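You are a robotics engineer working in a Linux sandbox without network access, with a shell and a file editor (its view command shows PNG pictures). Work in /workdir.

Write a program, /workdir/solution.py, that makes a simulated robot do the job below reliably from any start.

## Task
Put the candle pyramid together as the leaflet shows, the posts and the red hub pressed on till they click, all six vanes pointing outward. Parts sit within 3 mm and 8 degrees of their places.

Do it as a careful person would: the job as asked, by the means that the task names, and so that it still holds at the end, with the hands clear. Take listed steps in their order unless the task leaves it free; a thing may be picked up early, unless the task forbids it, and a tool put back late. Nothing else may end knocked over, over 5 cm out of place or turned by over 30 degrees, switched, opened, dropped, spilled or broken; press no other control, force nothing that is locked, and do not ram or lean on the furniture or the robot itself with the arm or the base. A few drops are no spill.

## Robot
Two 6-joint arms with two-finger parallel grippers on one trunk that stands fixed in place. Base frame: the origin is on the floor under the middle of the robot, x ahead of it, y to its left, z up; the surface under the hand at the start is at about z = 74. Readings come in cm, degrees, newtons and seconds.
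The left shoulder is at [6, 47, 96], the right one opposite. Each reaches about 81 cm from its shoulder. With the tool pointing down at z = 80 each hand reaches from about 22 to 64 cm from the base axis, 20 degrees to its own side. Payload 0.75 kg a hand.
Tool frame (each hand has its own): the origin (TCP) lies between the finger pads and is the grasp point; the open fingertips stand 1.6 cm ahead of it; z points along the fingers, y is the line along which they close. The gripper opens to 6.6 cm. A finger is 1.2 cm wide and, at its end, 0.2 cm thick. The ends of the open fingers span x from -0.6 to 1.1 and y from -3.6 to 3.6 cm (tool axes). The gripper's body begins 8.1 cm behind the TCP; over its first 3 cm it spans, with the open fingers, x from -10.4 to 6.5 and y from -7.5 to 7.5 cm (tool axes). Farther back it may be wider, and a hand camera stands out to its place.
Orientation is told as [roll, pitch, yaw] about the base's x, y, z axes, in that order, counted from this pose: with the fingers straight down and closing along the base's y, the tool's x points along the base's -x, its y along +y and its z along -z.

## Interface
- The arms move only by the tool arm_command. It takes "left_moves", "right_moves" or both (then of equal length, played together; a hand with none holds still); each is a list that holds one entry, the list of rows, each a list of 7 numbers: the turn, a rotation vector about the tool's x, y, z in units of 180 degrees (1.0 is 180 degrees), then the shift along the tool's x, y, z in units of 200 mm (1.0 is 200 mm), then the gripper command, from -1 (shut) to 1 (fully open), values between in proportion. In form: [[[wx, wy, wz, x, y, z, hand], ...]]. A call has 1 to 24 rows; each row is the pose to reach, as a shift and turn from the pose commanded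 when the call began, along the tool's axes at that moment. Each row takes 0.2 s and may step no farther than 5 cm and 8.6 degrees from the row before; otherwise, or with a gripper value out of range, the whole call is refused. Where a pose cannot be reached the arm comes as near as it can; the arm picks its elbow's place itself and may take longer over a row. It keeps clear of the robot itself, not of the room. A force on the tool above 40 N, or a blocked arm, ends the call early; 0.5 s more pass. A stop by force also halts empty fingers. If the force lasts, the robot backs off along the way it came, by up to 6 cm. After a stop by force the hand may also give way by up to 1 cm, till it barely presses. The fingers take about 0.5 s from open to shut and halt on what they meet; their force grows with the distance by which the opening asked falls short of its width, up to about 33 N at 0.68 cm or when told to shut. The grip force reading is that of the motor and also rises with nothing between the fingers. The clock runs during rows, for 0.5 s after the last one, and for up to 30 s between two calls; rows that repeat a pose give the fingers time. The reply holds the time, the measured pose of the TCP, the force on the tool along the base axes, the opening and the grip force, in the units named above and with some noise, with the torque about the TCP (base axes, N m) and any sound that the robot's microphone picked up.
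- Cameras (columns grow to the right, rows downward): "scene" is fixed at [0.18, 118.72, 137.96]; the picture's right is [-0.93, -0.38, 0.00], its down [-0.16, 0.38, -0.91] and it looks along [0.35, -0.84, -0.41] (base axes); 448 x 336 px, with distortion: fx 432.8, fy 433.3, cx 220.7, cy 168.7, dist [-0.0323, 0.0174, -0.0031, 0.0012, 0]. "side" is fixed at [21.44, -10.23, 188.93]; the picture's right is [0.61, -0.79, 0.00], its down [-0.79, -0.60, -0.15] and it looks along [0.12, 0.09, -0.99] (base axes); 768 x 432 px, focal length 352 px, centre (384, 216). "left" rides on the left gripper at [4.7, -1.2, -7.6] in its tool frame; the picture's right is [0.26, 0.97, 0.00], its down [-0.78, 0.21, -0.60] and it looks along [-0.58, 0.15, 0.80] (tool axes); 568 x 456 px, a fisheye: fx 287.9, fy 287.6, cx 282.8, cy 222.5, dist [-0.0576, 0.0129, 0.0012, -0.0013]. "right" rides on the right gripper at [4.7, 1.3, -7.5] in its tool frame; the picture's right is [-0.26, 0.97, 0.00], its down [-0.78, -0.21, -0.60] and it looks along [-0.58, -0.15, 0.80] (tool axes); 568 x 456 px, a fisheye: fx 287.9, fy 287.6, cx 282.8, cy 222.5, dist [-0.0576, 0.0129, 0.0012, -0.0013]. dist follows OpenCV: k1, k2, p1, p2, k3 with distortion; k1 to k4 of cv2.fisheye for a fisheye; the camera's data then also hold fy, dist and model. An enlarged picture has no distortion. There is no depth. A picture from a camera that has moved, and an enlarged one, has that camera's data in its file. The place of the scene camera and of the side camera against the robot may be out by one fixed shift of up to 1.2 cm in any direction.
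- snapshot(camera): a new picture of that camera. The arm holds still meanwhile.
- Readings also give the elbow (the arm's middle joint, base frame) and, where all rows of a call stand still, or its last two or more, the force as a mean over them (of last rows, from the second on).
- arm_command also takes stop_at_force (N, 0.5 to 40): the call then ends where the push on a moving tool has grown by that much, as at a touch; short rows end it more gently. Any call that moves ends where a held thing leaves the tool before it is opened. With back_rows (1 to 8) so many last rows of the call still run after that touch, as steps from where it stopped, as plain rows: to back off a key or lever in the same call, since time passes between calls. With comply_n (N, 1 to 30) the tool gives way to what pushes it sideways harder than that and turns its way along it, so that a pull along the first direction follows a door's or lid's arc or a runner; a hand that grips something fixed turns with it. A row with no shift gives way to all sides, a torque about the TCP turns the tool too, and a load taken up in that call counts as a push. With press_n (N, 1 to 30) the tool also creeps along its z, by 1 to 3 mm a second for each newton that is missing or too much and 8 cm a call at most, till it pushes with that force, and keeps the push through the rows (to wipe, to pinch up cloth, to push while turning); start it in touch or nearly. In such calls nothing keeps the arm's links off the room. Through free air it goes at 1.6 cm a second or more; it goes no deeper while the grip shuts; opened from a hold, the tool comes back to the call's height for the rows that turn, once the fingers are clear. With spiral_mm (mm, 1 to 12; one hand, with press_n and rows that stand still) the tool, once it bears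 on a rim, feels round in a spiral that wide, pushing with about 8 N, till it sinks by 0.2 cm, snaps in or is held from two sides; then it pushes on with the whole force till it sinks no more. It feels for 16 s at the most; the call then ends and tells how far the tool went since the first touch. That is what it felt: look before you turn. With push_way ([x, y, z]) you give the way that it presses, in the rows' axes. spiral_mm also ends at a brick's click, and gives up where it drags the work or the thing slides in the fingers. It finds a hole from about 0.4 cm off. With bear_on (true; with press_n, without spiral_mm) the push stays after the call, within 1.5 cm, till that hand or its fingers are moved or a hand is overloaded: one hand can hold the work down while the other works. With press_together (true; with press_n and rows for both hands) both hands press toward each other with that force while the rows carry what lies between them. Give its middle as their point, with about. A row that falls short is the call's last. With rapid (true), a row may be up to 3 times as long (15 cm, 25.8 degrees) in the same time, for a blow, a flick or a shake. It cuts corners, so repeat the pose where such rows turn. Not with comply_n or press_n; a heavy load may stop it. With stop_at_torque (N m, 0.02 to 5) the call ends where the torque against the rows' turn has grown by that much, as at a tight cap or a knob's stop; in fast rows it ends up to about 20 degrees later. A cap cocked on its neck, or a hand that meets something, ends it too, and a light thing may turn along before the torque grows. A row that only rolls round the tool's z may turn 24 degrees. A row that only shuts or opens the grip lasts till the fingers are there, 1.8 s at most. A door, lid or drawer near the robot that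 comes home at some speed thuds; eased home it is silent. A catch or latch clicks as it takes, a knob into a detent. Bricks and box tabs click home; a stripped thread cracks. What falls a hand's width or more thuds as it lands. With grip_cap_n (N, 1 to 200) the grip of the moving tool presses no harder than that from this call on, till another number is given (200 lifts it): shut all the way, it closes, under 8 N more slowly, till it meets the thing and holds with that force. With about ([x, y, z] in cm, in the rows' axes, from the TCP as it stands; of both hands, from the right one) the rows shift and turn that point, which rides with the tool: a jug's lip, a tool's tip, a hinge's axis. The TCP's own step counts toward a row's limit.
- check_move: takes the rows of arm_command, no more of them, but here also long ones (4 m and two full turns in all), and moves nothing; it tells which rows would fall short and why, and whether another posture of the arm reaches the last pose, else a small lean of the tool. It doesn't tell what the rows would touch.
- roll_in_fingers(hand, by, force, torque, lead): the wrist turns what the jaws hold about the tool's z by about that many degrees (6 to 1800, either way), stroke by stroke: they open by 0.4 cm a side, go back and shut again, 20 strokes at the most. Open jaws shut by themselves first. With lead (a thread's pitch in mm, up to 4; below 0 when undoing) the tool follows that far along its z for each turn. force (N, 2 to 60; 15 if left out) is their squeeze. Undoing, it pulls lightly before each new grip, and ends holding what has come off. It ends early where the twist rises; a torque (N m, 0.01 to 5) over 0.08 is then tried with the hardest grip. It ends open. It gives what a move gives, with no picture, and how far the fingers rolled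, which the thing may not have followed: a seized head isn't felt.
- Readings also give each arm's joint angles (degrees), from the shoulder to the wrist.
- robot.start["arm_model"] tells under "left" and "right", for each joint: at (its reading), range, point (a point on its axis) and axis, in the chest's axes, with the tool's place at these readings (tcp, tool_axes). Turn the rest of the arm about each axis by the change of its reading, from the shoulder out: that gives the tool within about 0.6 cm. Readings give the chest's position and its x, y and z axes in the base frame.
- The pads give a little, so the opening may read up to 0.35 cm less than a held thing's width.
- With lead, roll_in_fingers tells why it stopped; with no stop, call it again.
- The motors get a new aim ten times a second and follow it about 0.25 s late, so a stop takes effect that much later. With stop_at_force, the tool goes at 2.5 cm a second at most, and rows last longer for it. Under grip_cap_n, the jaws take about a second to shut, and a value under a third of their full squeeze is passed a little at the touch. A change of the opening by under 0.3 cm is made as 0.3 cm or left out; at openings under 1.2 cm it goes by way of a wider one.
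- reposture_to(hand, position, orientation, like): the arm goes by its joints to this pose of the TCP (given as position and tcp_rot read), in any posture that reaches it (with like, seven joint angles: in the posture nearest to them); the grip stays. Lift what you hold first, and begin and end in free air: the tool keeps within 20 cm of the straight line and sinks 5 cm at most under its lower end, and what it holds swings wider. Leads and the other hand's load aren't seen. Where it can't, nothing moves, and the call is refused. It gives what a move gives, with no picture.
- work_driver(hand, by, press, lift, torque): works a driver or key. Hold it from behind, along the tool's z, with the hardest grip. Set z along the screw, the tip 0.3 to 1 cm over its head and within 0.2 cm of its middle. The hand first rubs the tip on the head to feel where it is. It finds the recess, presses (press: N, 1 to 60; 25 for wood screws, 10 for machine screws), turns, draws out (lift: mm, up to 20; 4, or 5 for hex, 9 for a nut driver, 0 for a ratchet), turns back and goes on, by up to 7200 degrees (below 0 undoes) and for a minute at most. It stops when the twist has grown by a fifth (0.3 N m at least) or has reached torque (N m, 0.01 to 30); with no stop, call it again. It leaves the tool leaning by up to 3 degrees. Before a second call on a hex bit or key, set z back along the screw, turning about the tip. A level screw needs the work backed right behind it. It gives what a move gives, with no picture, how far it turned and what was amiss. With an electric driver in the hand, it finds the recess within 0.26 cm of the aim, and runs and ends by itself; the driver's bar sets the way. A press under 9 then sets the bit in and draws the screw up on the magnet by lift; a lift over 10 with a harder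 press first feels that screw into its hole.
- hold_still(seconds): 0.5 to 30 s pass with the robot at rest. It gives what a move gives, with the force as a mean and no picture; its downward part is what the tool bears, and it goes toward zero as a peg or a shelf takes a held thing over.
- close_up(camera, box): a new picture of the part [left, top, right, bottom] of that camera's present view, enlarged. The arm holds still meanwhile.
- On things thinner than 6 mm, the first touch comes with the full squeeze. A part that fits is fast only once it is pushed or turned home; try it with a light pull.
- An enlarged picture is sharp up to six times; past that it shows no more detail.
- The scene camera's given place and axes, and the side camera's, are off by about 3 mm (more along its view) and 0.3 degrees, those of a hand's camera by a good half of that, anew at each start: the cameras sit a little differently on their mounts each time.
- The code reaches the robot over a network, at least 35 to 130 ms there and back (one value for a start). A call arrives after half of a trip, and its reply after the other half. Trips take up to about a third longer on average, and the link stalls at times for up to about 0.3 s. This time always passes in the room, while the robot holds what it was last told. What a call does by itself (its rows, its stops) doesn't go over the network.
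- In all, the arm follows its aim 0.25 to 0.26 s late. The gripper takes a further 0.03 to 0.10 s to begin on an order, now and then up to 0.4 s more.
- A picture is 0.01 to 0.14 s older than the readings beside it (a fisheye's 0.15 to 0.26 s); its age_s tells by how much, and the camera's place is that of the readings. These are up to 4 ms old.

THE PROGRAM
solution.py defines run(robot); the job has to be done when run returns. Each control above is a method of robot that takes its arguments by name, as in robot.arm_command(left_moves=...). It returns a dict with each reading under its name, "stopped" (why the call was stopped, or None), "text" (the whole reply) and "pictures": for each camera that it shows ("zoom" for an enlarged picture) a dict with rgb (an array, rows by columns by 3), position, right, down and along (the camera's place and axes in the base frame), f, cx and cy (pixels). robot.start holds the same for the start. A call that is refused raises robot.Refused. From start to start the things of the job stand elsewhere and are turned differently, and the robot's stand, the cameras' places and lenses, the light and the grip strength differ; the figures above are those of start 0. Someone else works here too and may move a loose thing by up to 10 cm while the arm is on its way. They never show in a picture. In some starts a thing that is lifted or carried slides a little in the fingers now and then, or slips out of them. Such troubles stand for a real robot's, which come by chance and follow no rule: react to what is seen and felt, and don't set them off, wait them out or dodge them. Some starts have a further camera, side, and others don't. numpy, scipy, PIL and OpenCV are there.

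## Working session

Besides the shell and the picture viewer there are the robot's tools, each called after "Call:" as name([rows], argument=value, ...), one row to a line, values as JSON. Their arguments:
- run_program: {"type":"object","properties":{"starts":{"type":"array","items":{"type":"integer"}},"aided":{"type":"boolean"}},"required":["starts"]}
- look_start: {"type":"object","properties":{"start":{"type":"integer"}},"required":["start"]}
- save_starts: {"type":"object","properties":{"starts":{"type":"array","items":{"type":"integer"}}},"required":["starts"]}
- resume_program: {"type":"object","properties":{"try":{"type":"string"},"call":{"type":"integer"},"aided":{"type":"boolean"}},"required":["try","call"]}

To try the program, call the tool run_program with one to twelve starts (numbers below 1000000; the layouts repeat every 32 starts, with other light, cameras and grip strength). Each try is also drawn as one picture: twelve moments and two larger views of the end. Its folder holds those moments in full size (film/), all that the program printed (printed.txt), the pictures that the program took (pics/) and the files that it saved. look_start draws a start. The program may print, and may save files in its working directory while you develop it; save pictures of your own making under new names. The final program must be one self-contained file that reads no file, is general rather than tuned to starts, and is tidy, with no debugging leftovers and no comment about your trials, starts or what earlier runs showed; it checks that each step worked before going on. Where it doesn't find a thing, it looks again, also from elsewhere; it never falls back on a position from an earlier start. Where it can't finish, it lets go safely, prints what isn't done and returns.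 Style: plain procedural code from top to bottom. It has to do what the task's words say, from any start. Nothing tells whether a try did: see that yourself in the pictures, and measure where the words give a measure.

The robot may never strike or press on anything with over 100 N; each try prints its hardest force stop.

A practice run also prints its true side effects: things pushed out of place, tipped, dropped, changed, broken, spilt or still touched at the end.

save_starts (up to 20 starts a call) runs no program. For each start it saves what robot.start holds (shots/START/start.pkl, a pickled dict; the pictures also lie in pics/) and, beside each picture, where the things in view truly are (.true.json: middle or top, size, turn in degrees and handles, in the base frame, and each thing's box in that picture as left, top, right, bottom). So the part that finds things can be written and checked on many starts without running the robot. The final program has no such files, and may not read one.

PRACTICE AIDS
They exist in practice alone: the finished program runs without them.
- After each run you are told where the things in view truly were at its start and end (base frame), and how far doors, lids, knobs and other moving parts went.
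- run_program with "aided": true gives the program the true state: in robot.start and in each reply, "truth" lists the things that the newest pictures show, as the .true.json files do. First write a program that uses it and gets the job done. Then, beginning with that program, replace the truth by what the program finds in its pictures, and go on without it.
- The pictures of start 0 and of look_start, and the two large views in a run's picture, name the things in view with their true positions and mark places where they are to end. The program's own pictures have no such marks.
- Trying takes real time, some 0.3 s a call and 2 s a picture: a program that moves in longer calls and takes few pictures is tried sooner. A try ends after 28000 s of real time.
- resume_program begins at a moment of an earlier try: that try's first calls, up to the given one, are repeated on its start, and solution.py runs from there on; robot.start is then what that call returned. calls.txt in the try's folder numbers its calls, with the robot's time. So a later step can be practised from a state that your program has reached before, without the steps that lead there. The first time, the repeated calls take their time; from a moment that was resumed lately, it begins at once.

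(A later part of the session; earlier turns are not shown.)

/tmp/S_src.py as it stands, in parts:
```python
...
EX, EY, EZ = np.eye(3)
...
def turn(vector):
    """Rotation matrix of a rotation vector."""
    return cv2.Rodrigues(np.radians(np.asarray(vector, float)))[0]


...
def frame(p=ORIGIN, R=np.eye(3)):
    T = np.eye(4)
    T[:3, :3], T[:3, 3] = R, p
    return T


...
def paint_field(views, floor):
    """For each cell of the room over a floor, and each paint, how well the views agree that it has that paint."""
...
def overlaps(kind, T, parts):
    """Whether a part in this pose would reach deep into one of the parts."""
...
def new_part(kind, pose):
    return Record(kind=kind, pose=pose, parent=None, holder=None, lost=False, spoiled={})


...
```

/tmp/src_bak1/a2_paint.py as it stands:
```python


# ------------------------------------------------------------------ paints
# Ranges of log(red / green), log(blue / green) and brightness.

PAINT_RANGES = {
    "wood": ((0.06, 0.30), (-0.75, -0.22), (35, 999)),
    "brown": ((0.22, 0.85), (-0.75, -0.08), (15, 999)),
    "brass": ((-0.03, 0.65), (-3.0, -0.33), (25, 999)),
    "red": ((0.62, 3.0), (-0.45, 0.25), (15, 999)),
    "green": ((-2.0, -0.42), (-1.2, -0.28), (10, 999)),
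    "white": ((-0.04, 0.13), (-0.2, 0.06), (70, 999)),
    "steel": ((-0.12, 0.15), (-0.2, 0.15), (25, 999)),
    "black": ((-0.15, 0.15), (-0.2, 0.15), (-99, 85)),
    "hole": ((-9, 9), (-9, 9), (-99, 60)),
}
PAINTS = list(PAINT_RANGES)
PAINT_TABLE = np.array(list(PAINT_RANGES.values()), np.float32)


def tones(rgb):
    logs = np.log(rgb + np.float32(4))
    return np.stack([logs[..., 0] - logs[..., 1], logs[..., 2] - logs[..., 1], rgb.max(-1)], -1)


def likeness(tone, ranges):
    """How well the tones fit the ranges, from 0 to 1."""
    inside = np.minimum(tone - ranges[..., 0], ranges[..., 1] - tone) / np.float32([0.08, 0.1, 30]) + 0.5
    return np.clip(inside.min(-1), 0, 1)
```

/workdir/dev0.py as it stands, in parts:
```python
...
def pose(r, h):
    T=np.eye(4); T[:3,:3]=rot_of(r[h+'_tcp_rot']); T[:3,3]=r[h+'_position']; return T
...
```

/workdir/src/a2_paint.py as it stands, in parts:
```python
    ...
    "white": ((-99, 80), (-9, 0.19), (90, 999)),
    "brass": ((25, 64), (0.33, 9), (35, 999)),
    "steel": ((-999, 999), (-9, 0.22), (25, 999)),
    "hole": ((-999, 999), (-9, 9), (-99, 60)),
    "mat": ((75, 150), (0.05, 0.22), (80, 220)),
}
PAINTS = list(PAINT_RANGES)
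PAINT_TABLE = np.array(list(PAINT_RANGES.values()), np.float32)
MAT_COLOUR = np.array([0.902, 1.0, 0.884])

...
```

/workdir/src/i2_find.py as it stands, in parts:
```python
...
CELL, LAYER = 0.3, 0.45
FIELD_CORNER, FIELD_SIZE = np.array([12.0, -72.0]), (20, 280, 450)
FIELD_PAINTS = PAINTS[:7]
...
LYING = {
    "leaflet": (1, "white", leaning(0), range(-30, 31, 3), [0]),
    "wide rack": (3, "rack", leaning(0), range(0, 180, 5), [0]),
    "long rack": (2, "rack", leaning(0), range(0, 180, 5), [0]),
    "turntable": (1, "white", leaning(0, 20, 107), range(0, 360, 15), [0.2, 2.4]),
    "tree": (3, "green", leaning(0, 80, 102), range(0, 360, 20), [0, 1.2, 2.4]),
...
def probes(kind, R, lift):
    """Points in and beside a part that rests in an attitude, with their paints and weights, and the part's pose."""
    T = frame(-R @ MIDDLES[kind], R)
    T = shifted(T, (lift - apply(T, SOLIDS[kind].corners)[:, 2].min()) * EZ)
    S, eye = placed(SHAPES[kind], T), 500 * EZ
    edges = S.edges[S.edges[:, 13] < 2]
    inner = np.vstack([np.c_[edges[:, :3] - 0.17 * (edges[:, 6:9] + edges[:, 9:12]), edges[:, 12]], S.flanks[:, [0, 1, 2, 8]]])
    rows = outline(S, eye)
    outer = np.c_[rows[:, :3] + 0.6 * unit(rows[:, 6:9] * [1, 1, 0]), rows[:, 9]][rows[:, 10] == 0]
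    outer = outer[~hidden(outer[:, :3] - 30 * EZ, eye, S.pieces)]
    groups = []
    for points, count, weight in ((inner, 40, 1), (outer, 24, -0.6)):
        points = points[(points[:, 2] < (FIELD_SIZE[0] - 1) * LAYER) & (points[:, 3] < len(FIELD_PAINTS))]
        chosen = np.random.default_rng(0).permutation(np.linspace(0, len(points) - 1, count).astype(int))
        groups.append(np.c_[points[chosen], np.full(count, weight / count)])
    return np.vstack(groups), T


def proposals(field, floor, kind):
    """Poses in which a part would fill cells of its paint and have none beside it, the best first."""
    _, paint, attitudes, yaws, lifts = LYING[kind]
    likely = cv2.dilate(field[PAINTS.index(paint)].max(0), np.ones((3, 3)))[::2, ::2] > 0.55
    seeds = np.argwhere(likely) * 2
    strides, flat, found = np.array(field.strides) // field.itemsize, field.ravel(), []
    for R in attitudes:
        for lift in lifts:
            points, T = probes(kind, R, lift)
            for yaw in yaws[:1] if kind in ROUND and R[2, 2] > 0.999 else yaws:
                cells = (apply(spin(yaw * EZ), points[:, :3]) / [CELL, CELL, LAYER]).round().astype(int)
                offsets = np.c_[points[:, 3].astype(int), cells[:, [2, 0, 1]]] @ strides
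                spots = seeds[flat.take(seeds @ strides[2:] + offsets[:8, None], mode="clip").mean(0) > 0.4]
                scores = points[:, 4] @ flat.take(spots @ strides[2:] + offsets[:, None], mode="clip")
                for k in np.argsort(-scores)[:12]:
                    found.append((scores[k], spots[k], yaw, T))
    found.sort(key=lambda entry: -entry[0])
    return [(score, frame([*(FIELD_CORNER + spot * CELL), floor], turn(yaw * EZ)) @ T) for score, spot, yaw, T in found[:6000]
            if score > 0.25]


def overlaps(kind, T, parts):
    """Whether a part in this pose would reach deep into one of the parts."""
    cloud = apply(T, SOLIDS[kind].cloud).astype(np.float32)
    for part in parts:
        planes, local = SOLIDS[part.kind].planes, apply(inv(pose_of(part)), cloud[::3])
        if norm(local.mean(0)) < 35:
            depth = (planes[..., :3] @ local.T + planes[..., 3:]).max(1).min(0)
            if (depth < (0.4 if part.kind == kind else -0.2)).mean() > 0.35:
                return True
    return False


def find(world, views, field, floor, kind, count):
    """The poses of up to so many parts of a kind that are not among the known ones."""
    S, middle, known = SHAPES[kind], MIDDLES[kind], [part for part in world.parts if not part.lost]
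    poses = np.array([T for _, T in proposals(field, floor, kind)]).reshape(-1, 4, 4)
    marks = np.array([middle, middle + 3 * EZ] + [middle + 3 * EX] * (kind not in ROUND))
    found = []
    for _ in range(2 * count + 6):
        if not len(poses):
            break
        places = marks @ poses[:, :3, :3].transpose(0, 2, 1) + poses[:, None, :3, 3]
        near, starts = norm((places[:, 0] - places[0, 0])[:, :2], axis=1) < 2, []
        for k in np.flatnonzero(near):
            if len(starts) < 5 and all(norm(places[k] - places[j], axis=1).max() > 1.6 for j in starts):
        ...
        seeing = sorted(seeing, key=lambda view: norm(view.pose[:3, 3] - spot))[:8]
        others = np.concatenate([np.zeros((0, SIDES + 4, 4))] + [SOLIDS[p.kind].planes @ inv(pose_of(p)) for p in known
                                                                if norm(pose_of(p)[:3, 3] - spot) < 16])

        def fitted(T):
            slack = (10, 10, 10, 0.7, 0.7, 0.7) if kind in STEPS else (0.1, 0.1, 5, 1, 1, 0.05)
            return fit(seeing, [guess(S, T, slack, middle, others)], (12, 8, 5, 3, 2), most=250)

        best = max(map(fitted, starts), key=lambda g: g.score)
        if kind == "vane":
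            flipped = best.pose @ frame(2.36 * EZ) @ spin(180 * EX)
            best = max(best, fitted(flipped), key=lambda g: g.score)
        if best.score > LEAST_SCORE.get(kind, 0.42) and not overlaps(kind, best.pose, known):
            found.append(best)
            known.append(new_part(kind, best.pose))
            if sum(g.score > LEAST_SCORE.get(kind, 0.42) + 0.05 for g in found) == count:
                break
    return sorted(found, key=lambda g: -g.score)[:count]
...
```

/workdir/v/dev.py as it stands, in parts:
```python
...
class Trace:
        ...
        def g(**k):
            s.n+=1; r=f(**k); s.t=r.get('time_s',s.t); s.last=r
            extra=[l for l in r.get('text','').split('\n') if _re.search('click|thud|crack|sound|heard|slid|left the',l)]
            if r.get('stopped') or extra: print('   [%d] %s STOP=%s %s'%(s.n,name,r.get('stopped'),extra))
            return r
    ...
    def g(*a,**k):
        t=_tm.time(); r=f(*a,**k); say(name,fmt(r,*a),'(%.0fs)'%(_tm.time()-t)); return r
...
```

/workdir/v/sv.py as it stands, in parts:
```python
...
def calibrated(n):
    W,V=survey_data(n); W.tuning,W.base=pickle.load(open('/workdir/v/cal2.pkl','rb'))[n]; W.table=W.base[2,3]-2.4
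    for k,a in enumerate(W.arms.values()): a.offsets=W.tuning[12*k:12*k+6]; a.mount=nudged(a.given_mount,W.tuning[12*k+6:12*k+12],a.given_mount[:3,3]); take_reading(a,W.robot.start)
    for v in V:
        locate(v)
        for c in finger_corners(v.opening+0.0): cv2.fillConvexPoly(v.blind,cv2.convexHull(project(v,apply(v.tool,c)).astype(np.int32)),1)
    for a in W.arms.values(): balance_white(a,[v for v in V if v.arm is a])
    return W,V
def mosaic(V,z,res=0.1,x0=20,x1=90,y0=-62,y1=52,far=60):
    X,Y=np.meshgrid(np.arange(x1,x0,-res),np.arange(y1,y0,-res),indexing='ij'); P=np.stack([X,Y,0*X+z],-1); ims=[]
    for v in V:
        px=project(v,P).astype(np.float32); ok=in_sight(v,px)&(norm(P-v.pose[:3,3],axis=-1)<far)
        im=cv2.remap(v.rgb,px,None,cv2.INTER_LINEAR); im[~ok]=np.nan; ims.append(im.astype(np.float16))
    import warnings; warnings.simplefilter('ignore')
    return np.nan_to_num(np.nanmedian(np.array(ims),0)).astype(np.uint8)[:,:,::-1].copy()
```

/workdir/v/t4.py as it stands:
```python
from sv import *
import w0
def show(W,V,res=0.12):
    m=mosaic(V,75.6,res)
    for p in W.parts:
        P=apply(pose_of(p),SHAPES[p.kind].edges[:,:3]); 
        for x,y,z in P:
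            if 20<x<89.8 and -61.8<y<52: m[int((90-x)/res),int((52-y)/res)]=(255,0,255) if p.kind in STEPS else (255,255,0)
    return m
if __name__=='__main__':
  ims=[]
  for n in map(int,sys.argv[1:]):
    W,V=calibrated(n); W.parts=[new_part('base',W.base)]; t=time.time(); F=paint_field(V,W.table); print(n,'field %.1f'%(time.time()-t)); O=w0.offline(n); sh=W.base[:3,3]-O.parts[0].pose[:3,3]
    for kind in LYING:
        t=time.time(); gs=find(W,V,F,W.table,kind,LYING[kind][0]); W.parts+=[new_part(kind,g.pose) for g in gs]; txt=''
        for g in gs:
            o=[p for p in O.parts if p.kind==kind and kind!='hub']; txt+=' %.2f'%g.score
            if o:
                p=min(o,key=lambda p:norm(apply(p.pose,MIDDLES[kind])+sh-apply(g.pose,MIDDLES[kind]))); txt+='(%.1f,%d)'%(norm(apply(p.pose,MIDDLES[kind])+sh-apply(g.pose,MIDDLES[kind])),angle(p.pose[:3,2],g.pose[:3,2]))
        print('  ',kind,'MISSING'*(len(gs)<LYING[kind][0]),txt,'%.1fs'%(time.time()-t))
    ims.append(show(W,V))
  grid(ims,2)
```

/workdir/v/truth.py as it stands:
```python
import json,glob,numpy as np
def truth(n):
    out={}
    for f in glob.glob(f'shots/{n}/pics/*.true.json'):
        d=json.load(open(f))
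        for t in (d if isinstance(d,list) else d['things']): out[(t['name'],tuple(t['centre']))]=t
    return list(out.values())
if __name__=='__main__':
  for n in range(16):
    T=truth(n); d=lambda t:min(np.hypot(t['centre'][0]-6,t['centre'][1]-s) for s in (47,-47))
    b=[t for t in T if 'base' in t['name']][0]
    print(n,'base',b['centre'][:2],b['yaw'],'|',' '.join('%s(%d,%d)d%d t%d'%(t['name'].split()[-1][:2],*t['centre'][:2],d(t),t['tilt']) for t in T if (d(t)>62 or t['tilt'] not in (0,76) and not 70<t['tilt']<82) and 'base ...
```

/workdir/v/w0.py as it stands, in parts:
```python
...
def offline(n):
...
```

View /workdir/v/a.png

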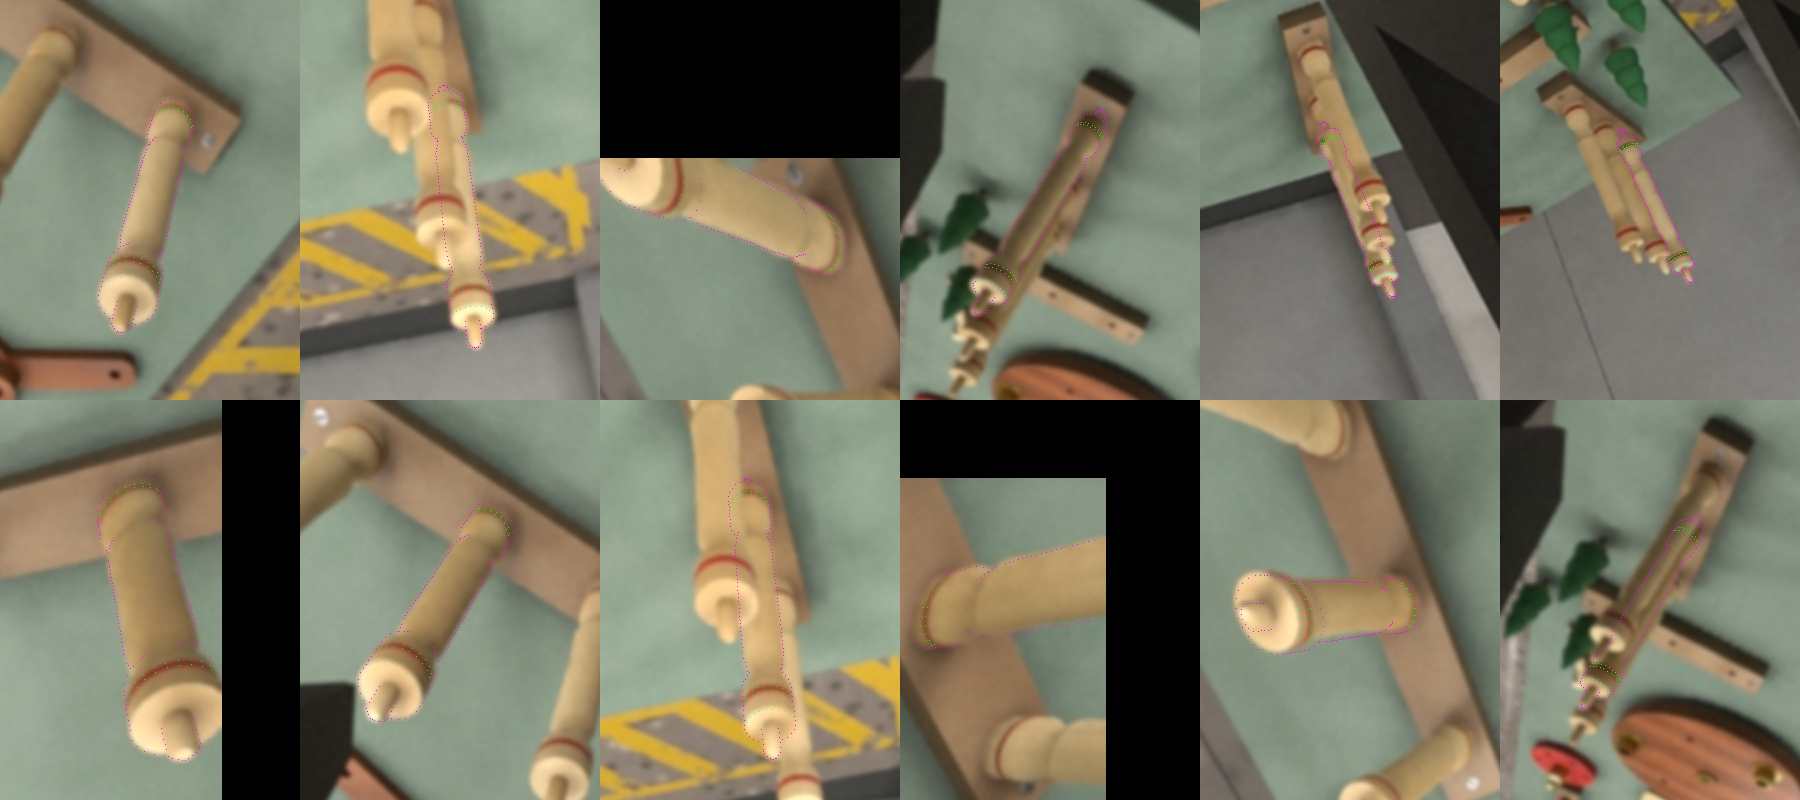

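```bash
cd /workdir && python3 - <<'E'
import re
p='src/a2_paint.py'; s=open(p).read()
s=s.replace('''    "brass": ((25, 64), (0.33, 9), (35, 999)),
    "steel": ((-999, 999), (-9, 0.22), (25, 999)),
    "hole": ((-999, 999), (-9, 9), (-99, 60)),
    "mat": ((75, 150), (0.05, 0.22), (80, 220)),
''','''    "mat": ((75, 150), (0.05, 0.22), (80, 220)),
    "brass": ((25, 64), (0.33, 9), (35, 999)),
    "steel": ((-999, 999), (-9, 0.22), (25, 999)),
    "hole": ((-999, 999), (-9, 9), (-99, 60)),
''')
open(p,'w').write(s)
p='src/i2_find.py'; s=open(p).read()
s=s.replace('''        points = points[(points[:, 2] < (FIELD_SIZE[0] - 1) * LAYER) & (points[:, 3] < len(FIELD_PAINTS))]
''','''        points = points[(points[:, 2] < (FIELD_SIZE[0] - 1) * LAYER) & (points[:, 3] < len(FIELD_PAINTS))]
        points = points[np.unique((points[:, :3] / 0.4).round(), axis=0, return_index=True)[1]]
''')
s=s.replace('''def proposals(field, floor, kind):''','''def mat_of(field):
    """The cells over the mat and close beside it."""
    bare = cv2.morphologyEx((field[PAINTS.index("mat"), 0] > 0.5).astype(np.uint8), cv2.MORPH_OPEN, np.ones((9, 9)))
    hull = cv2.convexHull(cv2.findNonZero(bare))
    return cv2.dilate(cv2.fillConvexPoly(bare, hull, 1), np.ones((15, 15)))


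def stands(T):
    return T[2, 2] > 0.995


def proposals(world, field, kind):''')
s=s.replace('''    likely = cv2.dilate(field[PAINTS.index(paint)].max(0), np.ones((3, 3)))[::2, ::2] > 0.55
    seeds = np.argwhere(likely) * 2
''','''    likely = cv2.dilate(field[PAINTS.index(paint)].max(0), np.ones((3, 3))) * world.mat > 0.55
    seeds = np.argwhere(likely[::2, ::2]) * 2
''')
s=s.replace('''                for k in np.argsort(-scores)[:12]:
                    found.append((scores[k], spots[k], yaw, T))
''','''                usual = stands(R) and lift == lifts[0]
                for k in np.argsort(-scores)[:40 if usual else 12]:
                    found.append((scores[k] + 0.15 * usual, spots[k], yaw, T))
''')
s=s.replace('''    return [(score, frame([*(FIELD_CORNER + spot * CELL), floor], turn(yaw * EZ)) @ T) for score, spot, yaw, T in found[:6000]
            if score > 0.25]
''','''    return np.array([frame([*(FIELD_CORNER + spot * CELL), world.table], turn(yaw * EZ)) @ T
                     for score, spot, yaw, T in found[:6000] if score > 0.25]).reshape(-1, 4, 4)
''')
s=s.replace("(0.4 if part.kind == kind else -0.2)","(0.4 if LYING[kind][1] == LYING.get(part.kind, 'xx')[1] else -0.2)")
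s=s.replace("def find(world, views, field, floor, kind, count):","def find(world, views, field, kind, count):")
s=s.replace("    poses = np.array([T for _, T in proposals(field, floor, kind)]).reshape(-1, 4, 4)\n","    poses = proposals(world, field, kind)\n")
s=s.replace('''        best = max(map(fitted, starts), key=lambda g: g.score)
''','''        best = max(map(fitted, starts), key=lambda g: g.score + 0.05 * stands(g.pose))
''')
open(p,'w').write(s)
p='v/t4.py'; s=open(p).read()
s=s.replace("print(n,'field","W.mat=mat_of(F); print(n,'field").replace("F,W.table,kind","F,kind").replace("    return m\n","    return m\n")
open(p,'w').write(s)
E
sed -i 's/return np.nan_to_num(np.nanmedian(np.array(ims),0)).astype/return np.nan_to_num(np.nanmedian(np.array(ims),0)).clip(0,255).astype/' v/sv.py
(./py v/t4.py 4 5 6 7 > /tmp/o2.txt 2>&1 &) ; ./py v/t4.py 0 1 2 3 2>&1 | tail -50; sleep 8; cat /tmp/o2.txt
```

```text
0 field 3.7
   leaflet   0.81 0.3s
   wide rack   0.65 0.54 0.51 1.1s
   long rack   0.65 0.63 0.8s
   turntable   0.65(0.2,0) 0.7s
   tree   0.64(0.3,0) 0.59(0.2,0) 0.58(0.4,0) 1.4s
   post   0.58(0.4,0) 0.55(0.4,0) 0.55(0.3,0) 3.4s
   crown   0.81(0.4,0) 0.9s
   hub   0.64 0.4s
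   vane   0.82(0.4,1) 0.81(0.3,2) 0.80(0.1,3) 0.79(0.4,2) 0.75(0.3,2) 0.73(0.2,1) 6.5s
   candle MISSING  0.80(0.6,0) 0.67(1.2,1) 1.6s
1 field 3.2
   leaflet   0.93 0.4s
   wide rack   0.61 0.50 0.46 1.4s
   long rack MISSING  0.59 0.4s
   turntable   0.63(3.6,38) 0.6s
   tree   0.67(0.4,0) 0.66(0.3,1) 0.66(0.3,0) 1.3s
   post   0.60(0.3,0) 0.55(0.2,0) 0.52(0.2,0) 2.5s
   crown   0.81(0.4,0) 0.9s
   hub   0.74 0.7s
   vane MISSING  0.85(0.1,2) 0.83(0.1,1) 0.80(0.1,3) 0.77(0.4,1) 0.74(0.5,2) 11.6s
   candle   0.82(0.5,0) 0.78(0.5,0) 0.73(0.6,0) 2.1s
2 field 3.5
   leaflet   0.96 0.6s
   wide rack   0.66 0.58 0.55 1.4s
   long rack MISSING  0.79 0.6s
   turntable   0.74(0.2,0) 0.8s
   tree   0.66(0.3,0) 0.65(0.2,0) 0.64(0.3,0) 1.6s
   post   0.59(0.2,0) 0.55(0.2,0) 0.54(0.2,0) 3.3s
   crown   0.79(0.3,0) 0.8s
   hub   0.74 0.7s
   vane   0.85(1.3,65) 0.82(0.4,1) 0.81(0.1,2) 0.81(0.4,1) 0.71(0.5,2) 0.66(0.1,3) 6.1s
   candle   0.88(0.6,0) 0.87(0.6,0) 0.86(0.5,0) 1.8s
3 field 2.8
   leaflet   0.90 0.6s
   wide rack   0.61 0.59 0.49 1.4s
   long rack   0.75 0.64 1.0s
   turntable   0.53(0.1,0) 0.8s
   tree   0.70(0.0,0) 0.69(0.1,0) 0.55(0.1,1) 1.4s
   post   0.52(0.1,0) 0.52(0.1,0) 0.50(0.2,0) 2.6s
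   crown   0.79(0.2,0) 0.8s
   hub   0.75 0.7s
   vane   0.80(0.4,1) 0.80(0.1,2) 0.79(0.7,0) 0.79(0.1,2) 0.74(0.4,1) 0.70(1.0,2) 5.7s
   candle   0.87(0.4,0) 0.87(0.5,0) 0.86(0.5,1) 1.3s
4 field 3.6
   leaflet   0.86 0.5s
   wide rack   0.65 0.64 0.49 1.1s
   long rack   0.64 0.63 0.9s
   turntable   0.60(0.3,0) 0.7s
   tree   0.65(0.3,1) 0.58(0.2,0) 0.56(0.2,0) 1.3s
   post MISSING  0.60(0.5,0) 0.57(0.4,0) 5.9s
   crown   0.81(0.5,0) 0.8s
   hub   0.73 0.5s
   vane   0.84(0.3,1) 0.84(0.1,3) 0.83(0.3,2) 0.83(0.2,2) 0.82(0.4,1) 0.78(0.5,1) 5.1s
   candle   0.86(0.6,0) 0.80(0.6,0) 0.74(0.6,1) 1.7s
5 field 2.7
   leaflet   0.94 0.4s
   wide rack   0.66 0.59 0.56 1.1s
   long rack   0.69 0.57 1.0s
   turntable   0.66(0.1,0) 0.8s
   tree   0.80(0.1,144) 0.69(0.1,0) 0.66(0.1,0) 1.6s
   post   0.57(0.2,0) 0.57(0.2,0) 0.55(0.2,0) 3.0s
   crown   0.81(0.2,0) 1.0s
   hub   0.72 0.8s
   vane   0.86(0.1,2) 0.86(0.4,1) 0.85(0.1,2) 0.83(0.4,1) 0.82(0.2,3) 0.81(0.4,1) 6.3s
   candle   0.89(0.4,0) 0.89(0.5,0) 0.86(0.4,0) 1.2s
6 field 3.3
   leaflet   0.93 0.5s
   wide rack   0.63 0.62 0.60 1.4s
   long rack   0.78 0.54 1.0s
   turntable   0.62(0.2,0) 0.9s
   tree   0.68(0.2,0) 0.64(0.1,0) 0.64(0.2,0) 1.1s
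   post   0.59(0.3,0) 0.53(0.3,0) 0.52(0.3,0) 2.6s
   crown   0.80(0.3,0) 0.9s
   hub   0.74 0.6s
   vane   0.84(0.5,1) 0.83(0.2,3) 0.80(0.6,2) 0.78(0.2,3) 0.78(0.7,1) 0.75(1.0,1) 5.1s
   candle   0.90(0.5,0) 0.89(0.5,1) 0.86(0.5,0) 0.4s
7 field 3.2
   leaflet   0.93 0.4s
   wide rack   0.68 0.61 0.52 1.6s
   long rack   0.74 0.63 0.8s
   turntable   0.46(3.9,40) 3.2s
   tree   0.72(0.1,0) 0.56(0.3,1) 0.54(0.2,0) 1.4s
   post   0.56(0.2,0) 0.53(0.2,0) 0.47(0.2,0) 2.4s
   crown   0.75(0.3,0) 0.7s
   hub   0.76 0.6s
   vane   0.83(0.5,2) 0.82(0.2,3) 0.80(0.2,2) 0.80(0.2,3) 0.76(0.7,0) 0.65(0.8,0) 8.9s
   candle   0.89(0.6,0) 0.82(0.6,0) 0.79(0.5,0) 0.9s
```

```bash
cd /workdir && cat > v/t6.py <<'E'
from sv import *
import w0,S as M
n=int(sys.argv[1]); kind=sys.argv[2]
W,V=calibrated(n); W.parts=[new_part('base',W.base)]; F=paint_field(V,W.table); W.mat=mat_of(F)
for k in LYING:
    if k==kind: break
    if k not in ('vane','post') or len(sys.argv)>3: W.parts+=[new_part(k,g.pose) for g in find(W,V,F,k,LYING[k][0])]
_f=M.fit
def f(views,gs,*a,**k):
    T=gs[0].pose; g=_f(views,gs,*a,**k); print('   start',T[:3,3],T[:3,2].round(1),'->',g.pose[:3,3],g.pose[:3,2].round(1),'%.2f'%g.score,g.count,len(views),overlaps(kind,g.pose,W.parts)); return g
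M.fit=f
_o=M.overlaps
def o(kind,T,parts):
    r=_o(kind,T,parts); print('overlap',r,T[:3,3]); return r
M.overlaps=o
gs=M.find(W,V,F,kind,LYING[kind][0])
print([p.pose[:3,3] for p in w0.offline(n).parts if p.kind==kind])
E
./py v/t6.py 0 candle | head -60 & ./py v/t6.py 4 post > /tmp/o2.txt; wait; head -50 /tmp/o2.txt; tail -1 /tmp/o2.txt
```

```text
overlap True [ 27.   -16.2   74.11]
overlap False [ 30.6  -15.6   74.11]
   start [ 30.6  -15.6   74.11] [0. 0. 1.] -> [ 30.24 -15.69  73.58] [0.  0.1 1. ] 0.22 332 7 True
   start [ 31.2  -13.8   74.11] [0. 0. 1.] -> [ 31.78 -13.57  74.43] [-0.1 -0.   1. ] 0.22 430 7 False
   start [ 30.97 -11.91  74.78] [ 0.3 -1.   0. ] -> [ 30.56 -11.78  74.65] [ 0.2 -1.   0. ] 0.55 152 7 True
   start [ 32.86 -15.14  74.78] [-0.7 -0.7  0. ] -> [ 32.49 -15.05  74.99] [-0.7 -0.7 -0. ] 0.47 190 7 True
   start [ 32.03 -13.11  74.78] [-0.3 -1.   0. ] -> [ 31.82 -13.21  74.83] [-0.2 -1.  -0. ] 0.57 155 7 True
overlap True [ 31.82 -13.21  74.83]
overlap False [ 33.6  -37.2   74.11]
   start [ 33.6  -37.2   74.11] [0. 0. 1.] -> [ 33.59 -37.14  74.55] [0. 0. 1.] 0.80 479 8 False
   start [ 33.6  -37.2   76.31] [0. 0. 1.] -> [ 33.59 -37.13  74.57] [0. 0. 1.] 0.80 479 8 False
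overlap False [ 33.59 -37.13  74.57]
overlap False [ 28.8  -18.6   74.11]
   start [ 28.8  -18.6   74.11] [0. 0. 1.] -> [ 28.48 -19.07  74.13] [ 0.1 -0.   1. ] 0.22 450 8 False
   start [ 27.   -18.6   74.11] [0. 0. 1.] -> [ 26.96 -18.68  74.  ] [-0.  -0.1  1. ] 0.17 361 8 False
   start [ 32.77 -16.4   74.78] [-0.9 -0.5  0. ] -> [ 32.48 -16.13  74.6 ] [-0.9 -0.5 -0. ] 0.73 98 8 True
   start [ 30.69 -19.43  74.78] [-1.   0.3  0. ] -> [ 30.9  -18.82  74.73] [-1.   0.2  0. ] 0.56 106 8 True
   start [ 27.32 -19.55  76.29] [ 0.8  0.5 -0.3] -> [ 27.49 -19.84  76.06] [ 0.8  0.5 -0.3] 0.33 349 8 True
overlap True [ 32.48 -16.13  74.6 ]
overlap False [ 25.2  -15.    74.11]
   start [ 25.2  -15.    74.11] [0. 0. 1.] -> [ 24.76 -14.63  74.17] [0.1 0.  1. ] 0.26 219 4 False
   start [ 24.2  -16.57  74.78] [0.5 0.9 0. ] -> [ 24.56 -16.67  74.81] [ 0.5  0.9 -0. ] 0.38 50 4 True
   start [ 25.2  -18.2   74.78] [0. 1. 0.] -> [ 25.4  -17.92  74.71] [ 0.  1. -0.] 0.48 52 4 True
   start [ 26.   -12.01  76.29] [-0.2 -0.9 -0.3] -> [ 25.99 -11.37  76.47] [-0.2 -0.9 -0.3] 0.32 176 4 True
   start [ 27.35 -11.12  74.73] [-0.5 -0.8  0.3] -> [ 27.45 -10.98  74.38] [-0.5 -0.8  0.3] 0.37 171 4 True
overlap True [ 25.4  -17.92  74.71]
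overlap False [ 31.2  -13.2   74.11]
   start [ 31.2  -13.2   74.11] [0. 0. 1.] -> [ 31.69 -13.53  74.13] [-0.  0.  1.] 0.21 428 7 False
   start [ 28.34 -10.94  74.78] [ 0.7 -0.7  0. ] -> [ 28.14 -11.    74.64] [ 0.7 -0.7  0.1] 0.48 200 7 True
   start [ 32.75 -15.88  74.73] [-0.5  0.8  0.3] -> [ 32.41 -15.66  74.79] [-0.4  0.9  0.2] 0.36 354 7 True
   start [ 32.79 -15.39  76.29] [-0.7  0.7 -0.3] -> [ 32.87 -15.08  75.85] [-0.7  0.7 -0.2] 0.34 269 7 True
   start [ 26.31 -11.77  74.78] [ 1.  -0.3  0. ] -> [ 26.23 -11.66  75.36] [ 0.9 -0.3 -0. ] 0.43 255 7 True
overlap True [ 28.14 -11.    74.64]
overlap True [ 24.14 -15.46  74.78]
overlap True [ 25.11 -12.83  74.78]
overlap True [ 32.8  -15.23  74.78]
overlap True [ 28.57 -19.6   74.78]
overlap False [ 33.6  -31.8   76.31]
   start [ 33.6  -31.8   76.31] [0. 0. 1.] -> [ 33.54 -31.6   75.22] [ 0. -0.  1.] 0.66 521 8 False
overlap False [ 33.54 -31.6   75.22]
overlap False [ 31.89 -15.23  76.98]
   start [ 31.89 -15.23  76.98] [-1.   0.3  0. ] -> [ 32.47 -14.8   76.32] [-1.   0.2  0. ] 0.27 360 6 True
   start [ 31.29 -13.57  76.98] [-1.  -0.3  0. ] -> [ 30.86 -13.8   76.4 ] [-1.  -0.2 -0. ] 0.27 341 6 True
   start [ 25.11 -14.4   78.49] [ 1.   0.  -0.3] -> [ 24.64 -14.84  77.96] [ 1.   0.1 -0.3] 0.18 348 6 False
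   start [ 25.11 -14.4   76.93] [1.  0.  0.3] -> [ 24.64 -14.47  75.77] [ 1.  -0.   0.2] 0.26 332 6 True
[array([ 33.5 , -26.3 ,  74.05]), array([ 33.5 , -31.8 ,  74.05]), array([ 33.5 , -37.3 ,  74.05])]
overlap False [30.24 20.49 77.8 ]
   start [30.24 20.49 77.8 ] [0.1 0.2 1. ] -> [30.27 20.71 76.94] [0.  0.1 1. ] 0.34 1120 6 False
   start [30.28 20.93 77.8 ] [-0.  -0.2  1. ] -> [30.42 21.01 77.23] [-0.  -0.1  1. ] 0.32 1206 6 False
   start [30.14 20.87 77.8 ] [ 0.2 -0.1  1. ] -> [30.15 20.7  77.26] [0. 0. 1.] 0.35 1152 6 False
   start [30.49 20.6  77.8 ] [-0.2  0.1  1. ] -> [30.42 20.67 77.24] [-0.1 -0.   1. ] 0.23 1204 6 False
   start [30.6 21.  75.6] [0. 0. 1.] -> [30.31 20.74 75.78] [-0. -0.  1.] 0.57 1178 6 False
overlap False [30.31 20.74 75.78]
overlap False [29.96 31.24 77.8 ]
   start [29.96 31.24 77.8 ] [0.  0.2 1. ] -> [30.11 31.71 76.89] [0.  0.1 1. ] 0.44 826 4 False
   start [30.  31.8 75.6] [0. 0. 1.] -> [30.18 31.8  75.77] [-0. -0.  1.] 0.60 801 4 False
   start [30.28 32.33 77.8 ] [-0.  -0.2  1. ] -> [30.14 31.81 76.92] [-0.  -0.1  1. ] 0.39 841 4 False
   start [30.14 31.93 77.8 ] [0.2 0.1 1. ] -> [29.96 31.81 77.3 ] [0.1 0.  1. ] 0.32 857 4 False
   start [30.14 31.67 77.8 ] [ 0.2 -0.1  1. ] -> [29.96 31.84 77.36] [ 0.2 -0.1  1. ] 0.24 912 4 False
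overlap False [30.18 31.8  75.77]
overlap False [ 46.8 -27.   75.6]
   start [ 46.8 -27.   75.6] [0. 0. 1.] -> [ 46.81 -26.83  75.48] [-0. -0.  1.] 0.11 1604 8 False
   start [ 46.76 -26.96  75.6 ] [0.  0.2 1. ] -> [ 46.7  -27.04  75.5 ] [0.  0.2 1. ] 0.12 1631 8 False
   start [ 46.76 -27.04  75.6 ] [ 0.  -0.2  1. ] -> [ 46.72 -26.65  75.53] [ 0.  -0.2  1. ] 0.10 1653 8 False
   start [ 47.38 -27.79  77.8 ] [-0.1 -0.2  1. ] -> [ 46.94 -27.62  77.18] [-0.  -0.2  1. ] 0.07 1631 8 False
   start [ 46.75 -26.64  77.8 ] [ 0.1 -0.1  1. ] -> [ 46.77 -26.14  77.32] [ 0.1 -0.1  1. ] 0.11 1614 8 False
overlap False [ 52.8 -42.   75.6]
   start [ 52.8 -42.   75.6] [0. 0. 1.] -> [ 53.27 -42.72  75.69] [-0.   0.1  1. ] 0.15 1431 7 False
   start [ 52.2 -40.2  75.6] [0. 0. 1.] -> [ 52.36 -40.5   75.26] [-0.  0.  1.] 0.13 1393 7 False
   start [ 53.2  -42.05  75.6 ] [ 0.  -0.2  1. ] -> [ 53.3  -42.62  75.64] [ 0.  -0.1  1. ] 0.16 1305 7 False
   start [ 54.7  -49.86  75.16] [-0.1  1.   0. ] -> [ 53.99 -49.79  76.09] [-0.1  1.  -0. ] 0.31 1416 7 False
   start [ 50.76 -36.92  75.14] [ 0.3 -0.9  0.2] -> [ 51.1  -36.62  75.1 ] [ 0.3 -1.   0.1] 0.25 1234 7 False
overlap False [49.48 13.27 77.8 ]
   start [49.48 13.27 77.8 ] [-0.   0.2  1. ] -> [49.51 13.43 77.57] [-0.   0.1  1. ] 0.18 1494 8 False
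   start [49.48 13.73 77.8 ] [-0.  -0.2  1. ] -> [49.5  13.61 77.57] [-0.1 -0.1  1. ] 0.17 1540 8 False
   start [49.28 13.48 77.8 ] [0.2 0.  1. ] -> [49.38 13.49 77.61] [0.1 0.  1. ] 0.17 1373 8 False
   start [49.78 14.21 75.6 ] [-0.1 -0.2  1. ] -> [49.74 13.93 75.55] [-0.1 -0.1  1. ] 0.16 1112 8 False
   start [49.69 12.8  77.8 ] [-0.2  0.1  1. ] -> [49.57 13.54 77.58] [-0.1 -0.   1. ] 0.16 1570 8 False
overlap False [30.28 25.87 77.8 ]
   start [30.28 25.87 77.8 ] [-0.   0.2  1. ] -> [30.2  26.16 76.94] [0.  0.1 1. ] 0.37 952 5 False
   start [30.28 26.33 77.8 ] [-0.  -0.2  1. ] -> [30.19 26.2  77.11] [-0.  -0.1  1. ] 0.33 990 5 False
   start [30.08 26.08 77.8 ] [0.2 0.  1. ] -> [30.   26.06 77.56] [0.1 0.  1. ] 0.25 993 5 False
   start [30.49 26.8  77.8 ] [-0.2 -0.1  1. ] -> [30.19 26.1  77.23] [-0.1  0.   1. ] 0.21 908 5 False
   start [30.37 21.01 77.34] [0.  1.  0.2] -> [30.42 21.21 77.26] [0.  1.  0.2] 0.19 781 5 False
overlap False [ 46.8 -50.4  75.6]
   start [ 46.8 -50.4  75.6] [0. 0. 1.] -> [ 47.05 -49.96  75.58] [-0.  -0.1  1. ] 0.15 1514 7 False
   start [ 46.94 -50.27  75.6 ] [0.2 0.1 1. ] -> [ 47.   -49.95  75.57] [0.1 0.  1. ] 0.16 1496 7 False
   start [ 54.45 -51.77  75.14] [-1.   0.2  0.2] -> [ 54.82 -51.78  74.75] [-1.   0.2  0.1] 0.27 1550 7 False
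   start [ 54.68 -51.47  75.16] [-1.   0.1  0. ] -> [ 54.92 -51.48  75.05] [-1.  0. -0.] 0.28 1457 7 False
   start [ 52.5  -51.49  75.16] [-0.9  0.3  0. ] -> [ 52.44 -51.65  75.37] [-0.9  0.3  0.1] 0.24 1461 7 False
overlap False [ 45.81 -31.82  75.6 ]
   start [ 45.81 -31.82  75.6 ] [0.1 0.1 1. ] -> [ 45.88 -31.59  75.73] [0.2 0.  1. ] 0.14 1735 8 False
   start [ 46.2 -29.4  75.6] [0. 0. 1.] -> [ 46.36 -29.13  75.29] [ 0.  -0.1  1. ] 0.07 1711 8 False
   start [ 47.83 -31.75  77.8 ] [-0.2  0.1  1. ] -> [ 47.77 -31.63  77.5 ] [-0.1  0.   1. ] 0.12 1650 8 False
   start [ 47.2  -28.25  77.8 ] [ 0.  -0.2  1. ] -> [ 46.74 -27.76  77.25] [ 0.1 -0.2  1. ] 0.10 1709 8 False
   start [ 46.74 -31.44  75.6 ] [-0.2  0.   1. ] -> [ 46.28 -31.71  75.31] [-0.1  0.1  1. ] 0.10 1662 8 False
[array([31.  , 31.7 , 75.68]), array([31.  , 26.2 , 75.68]), array([31.  , 20.7 , 75.68])]
```

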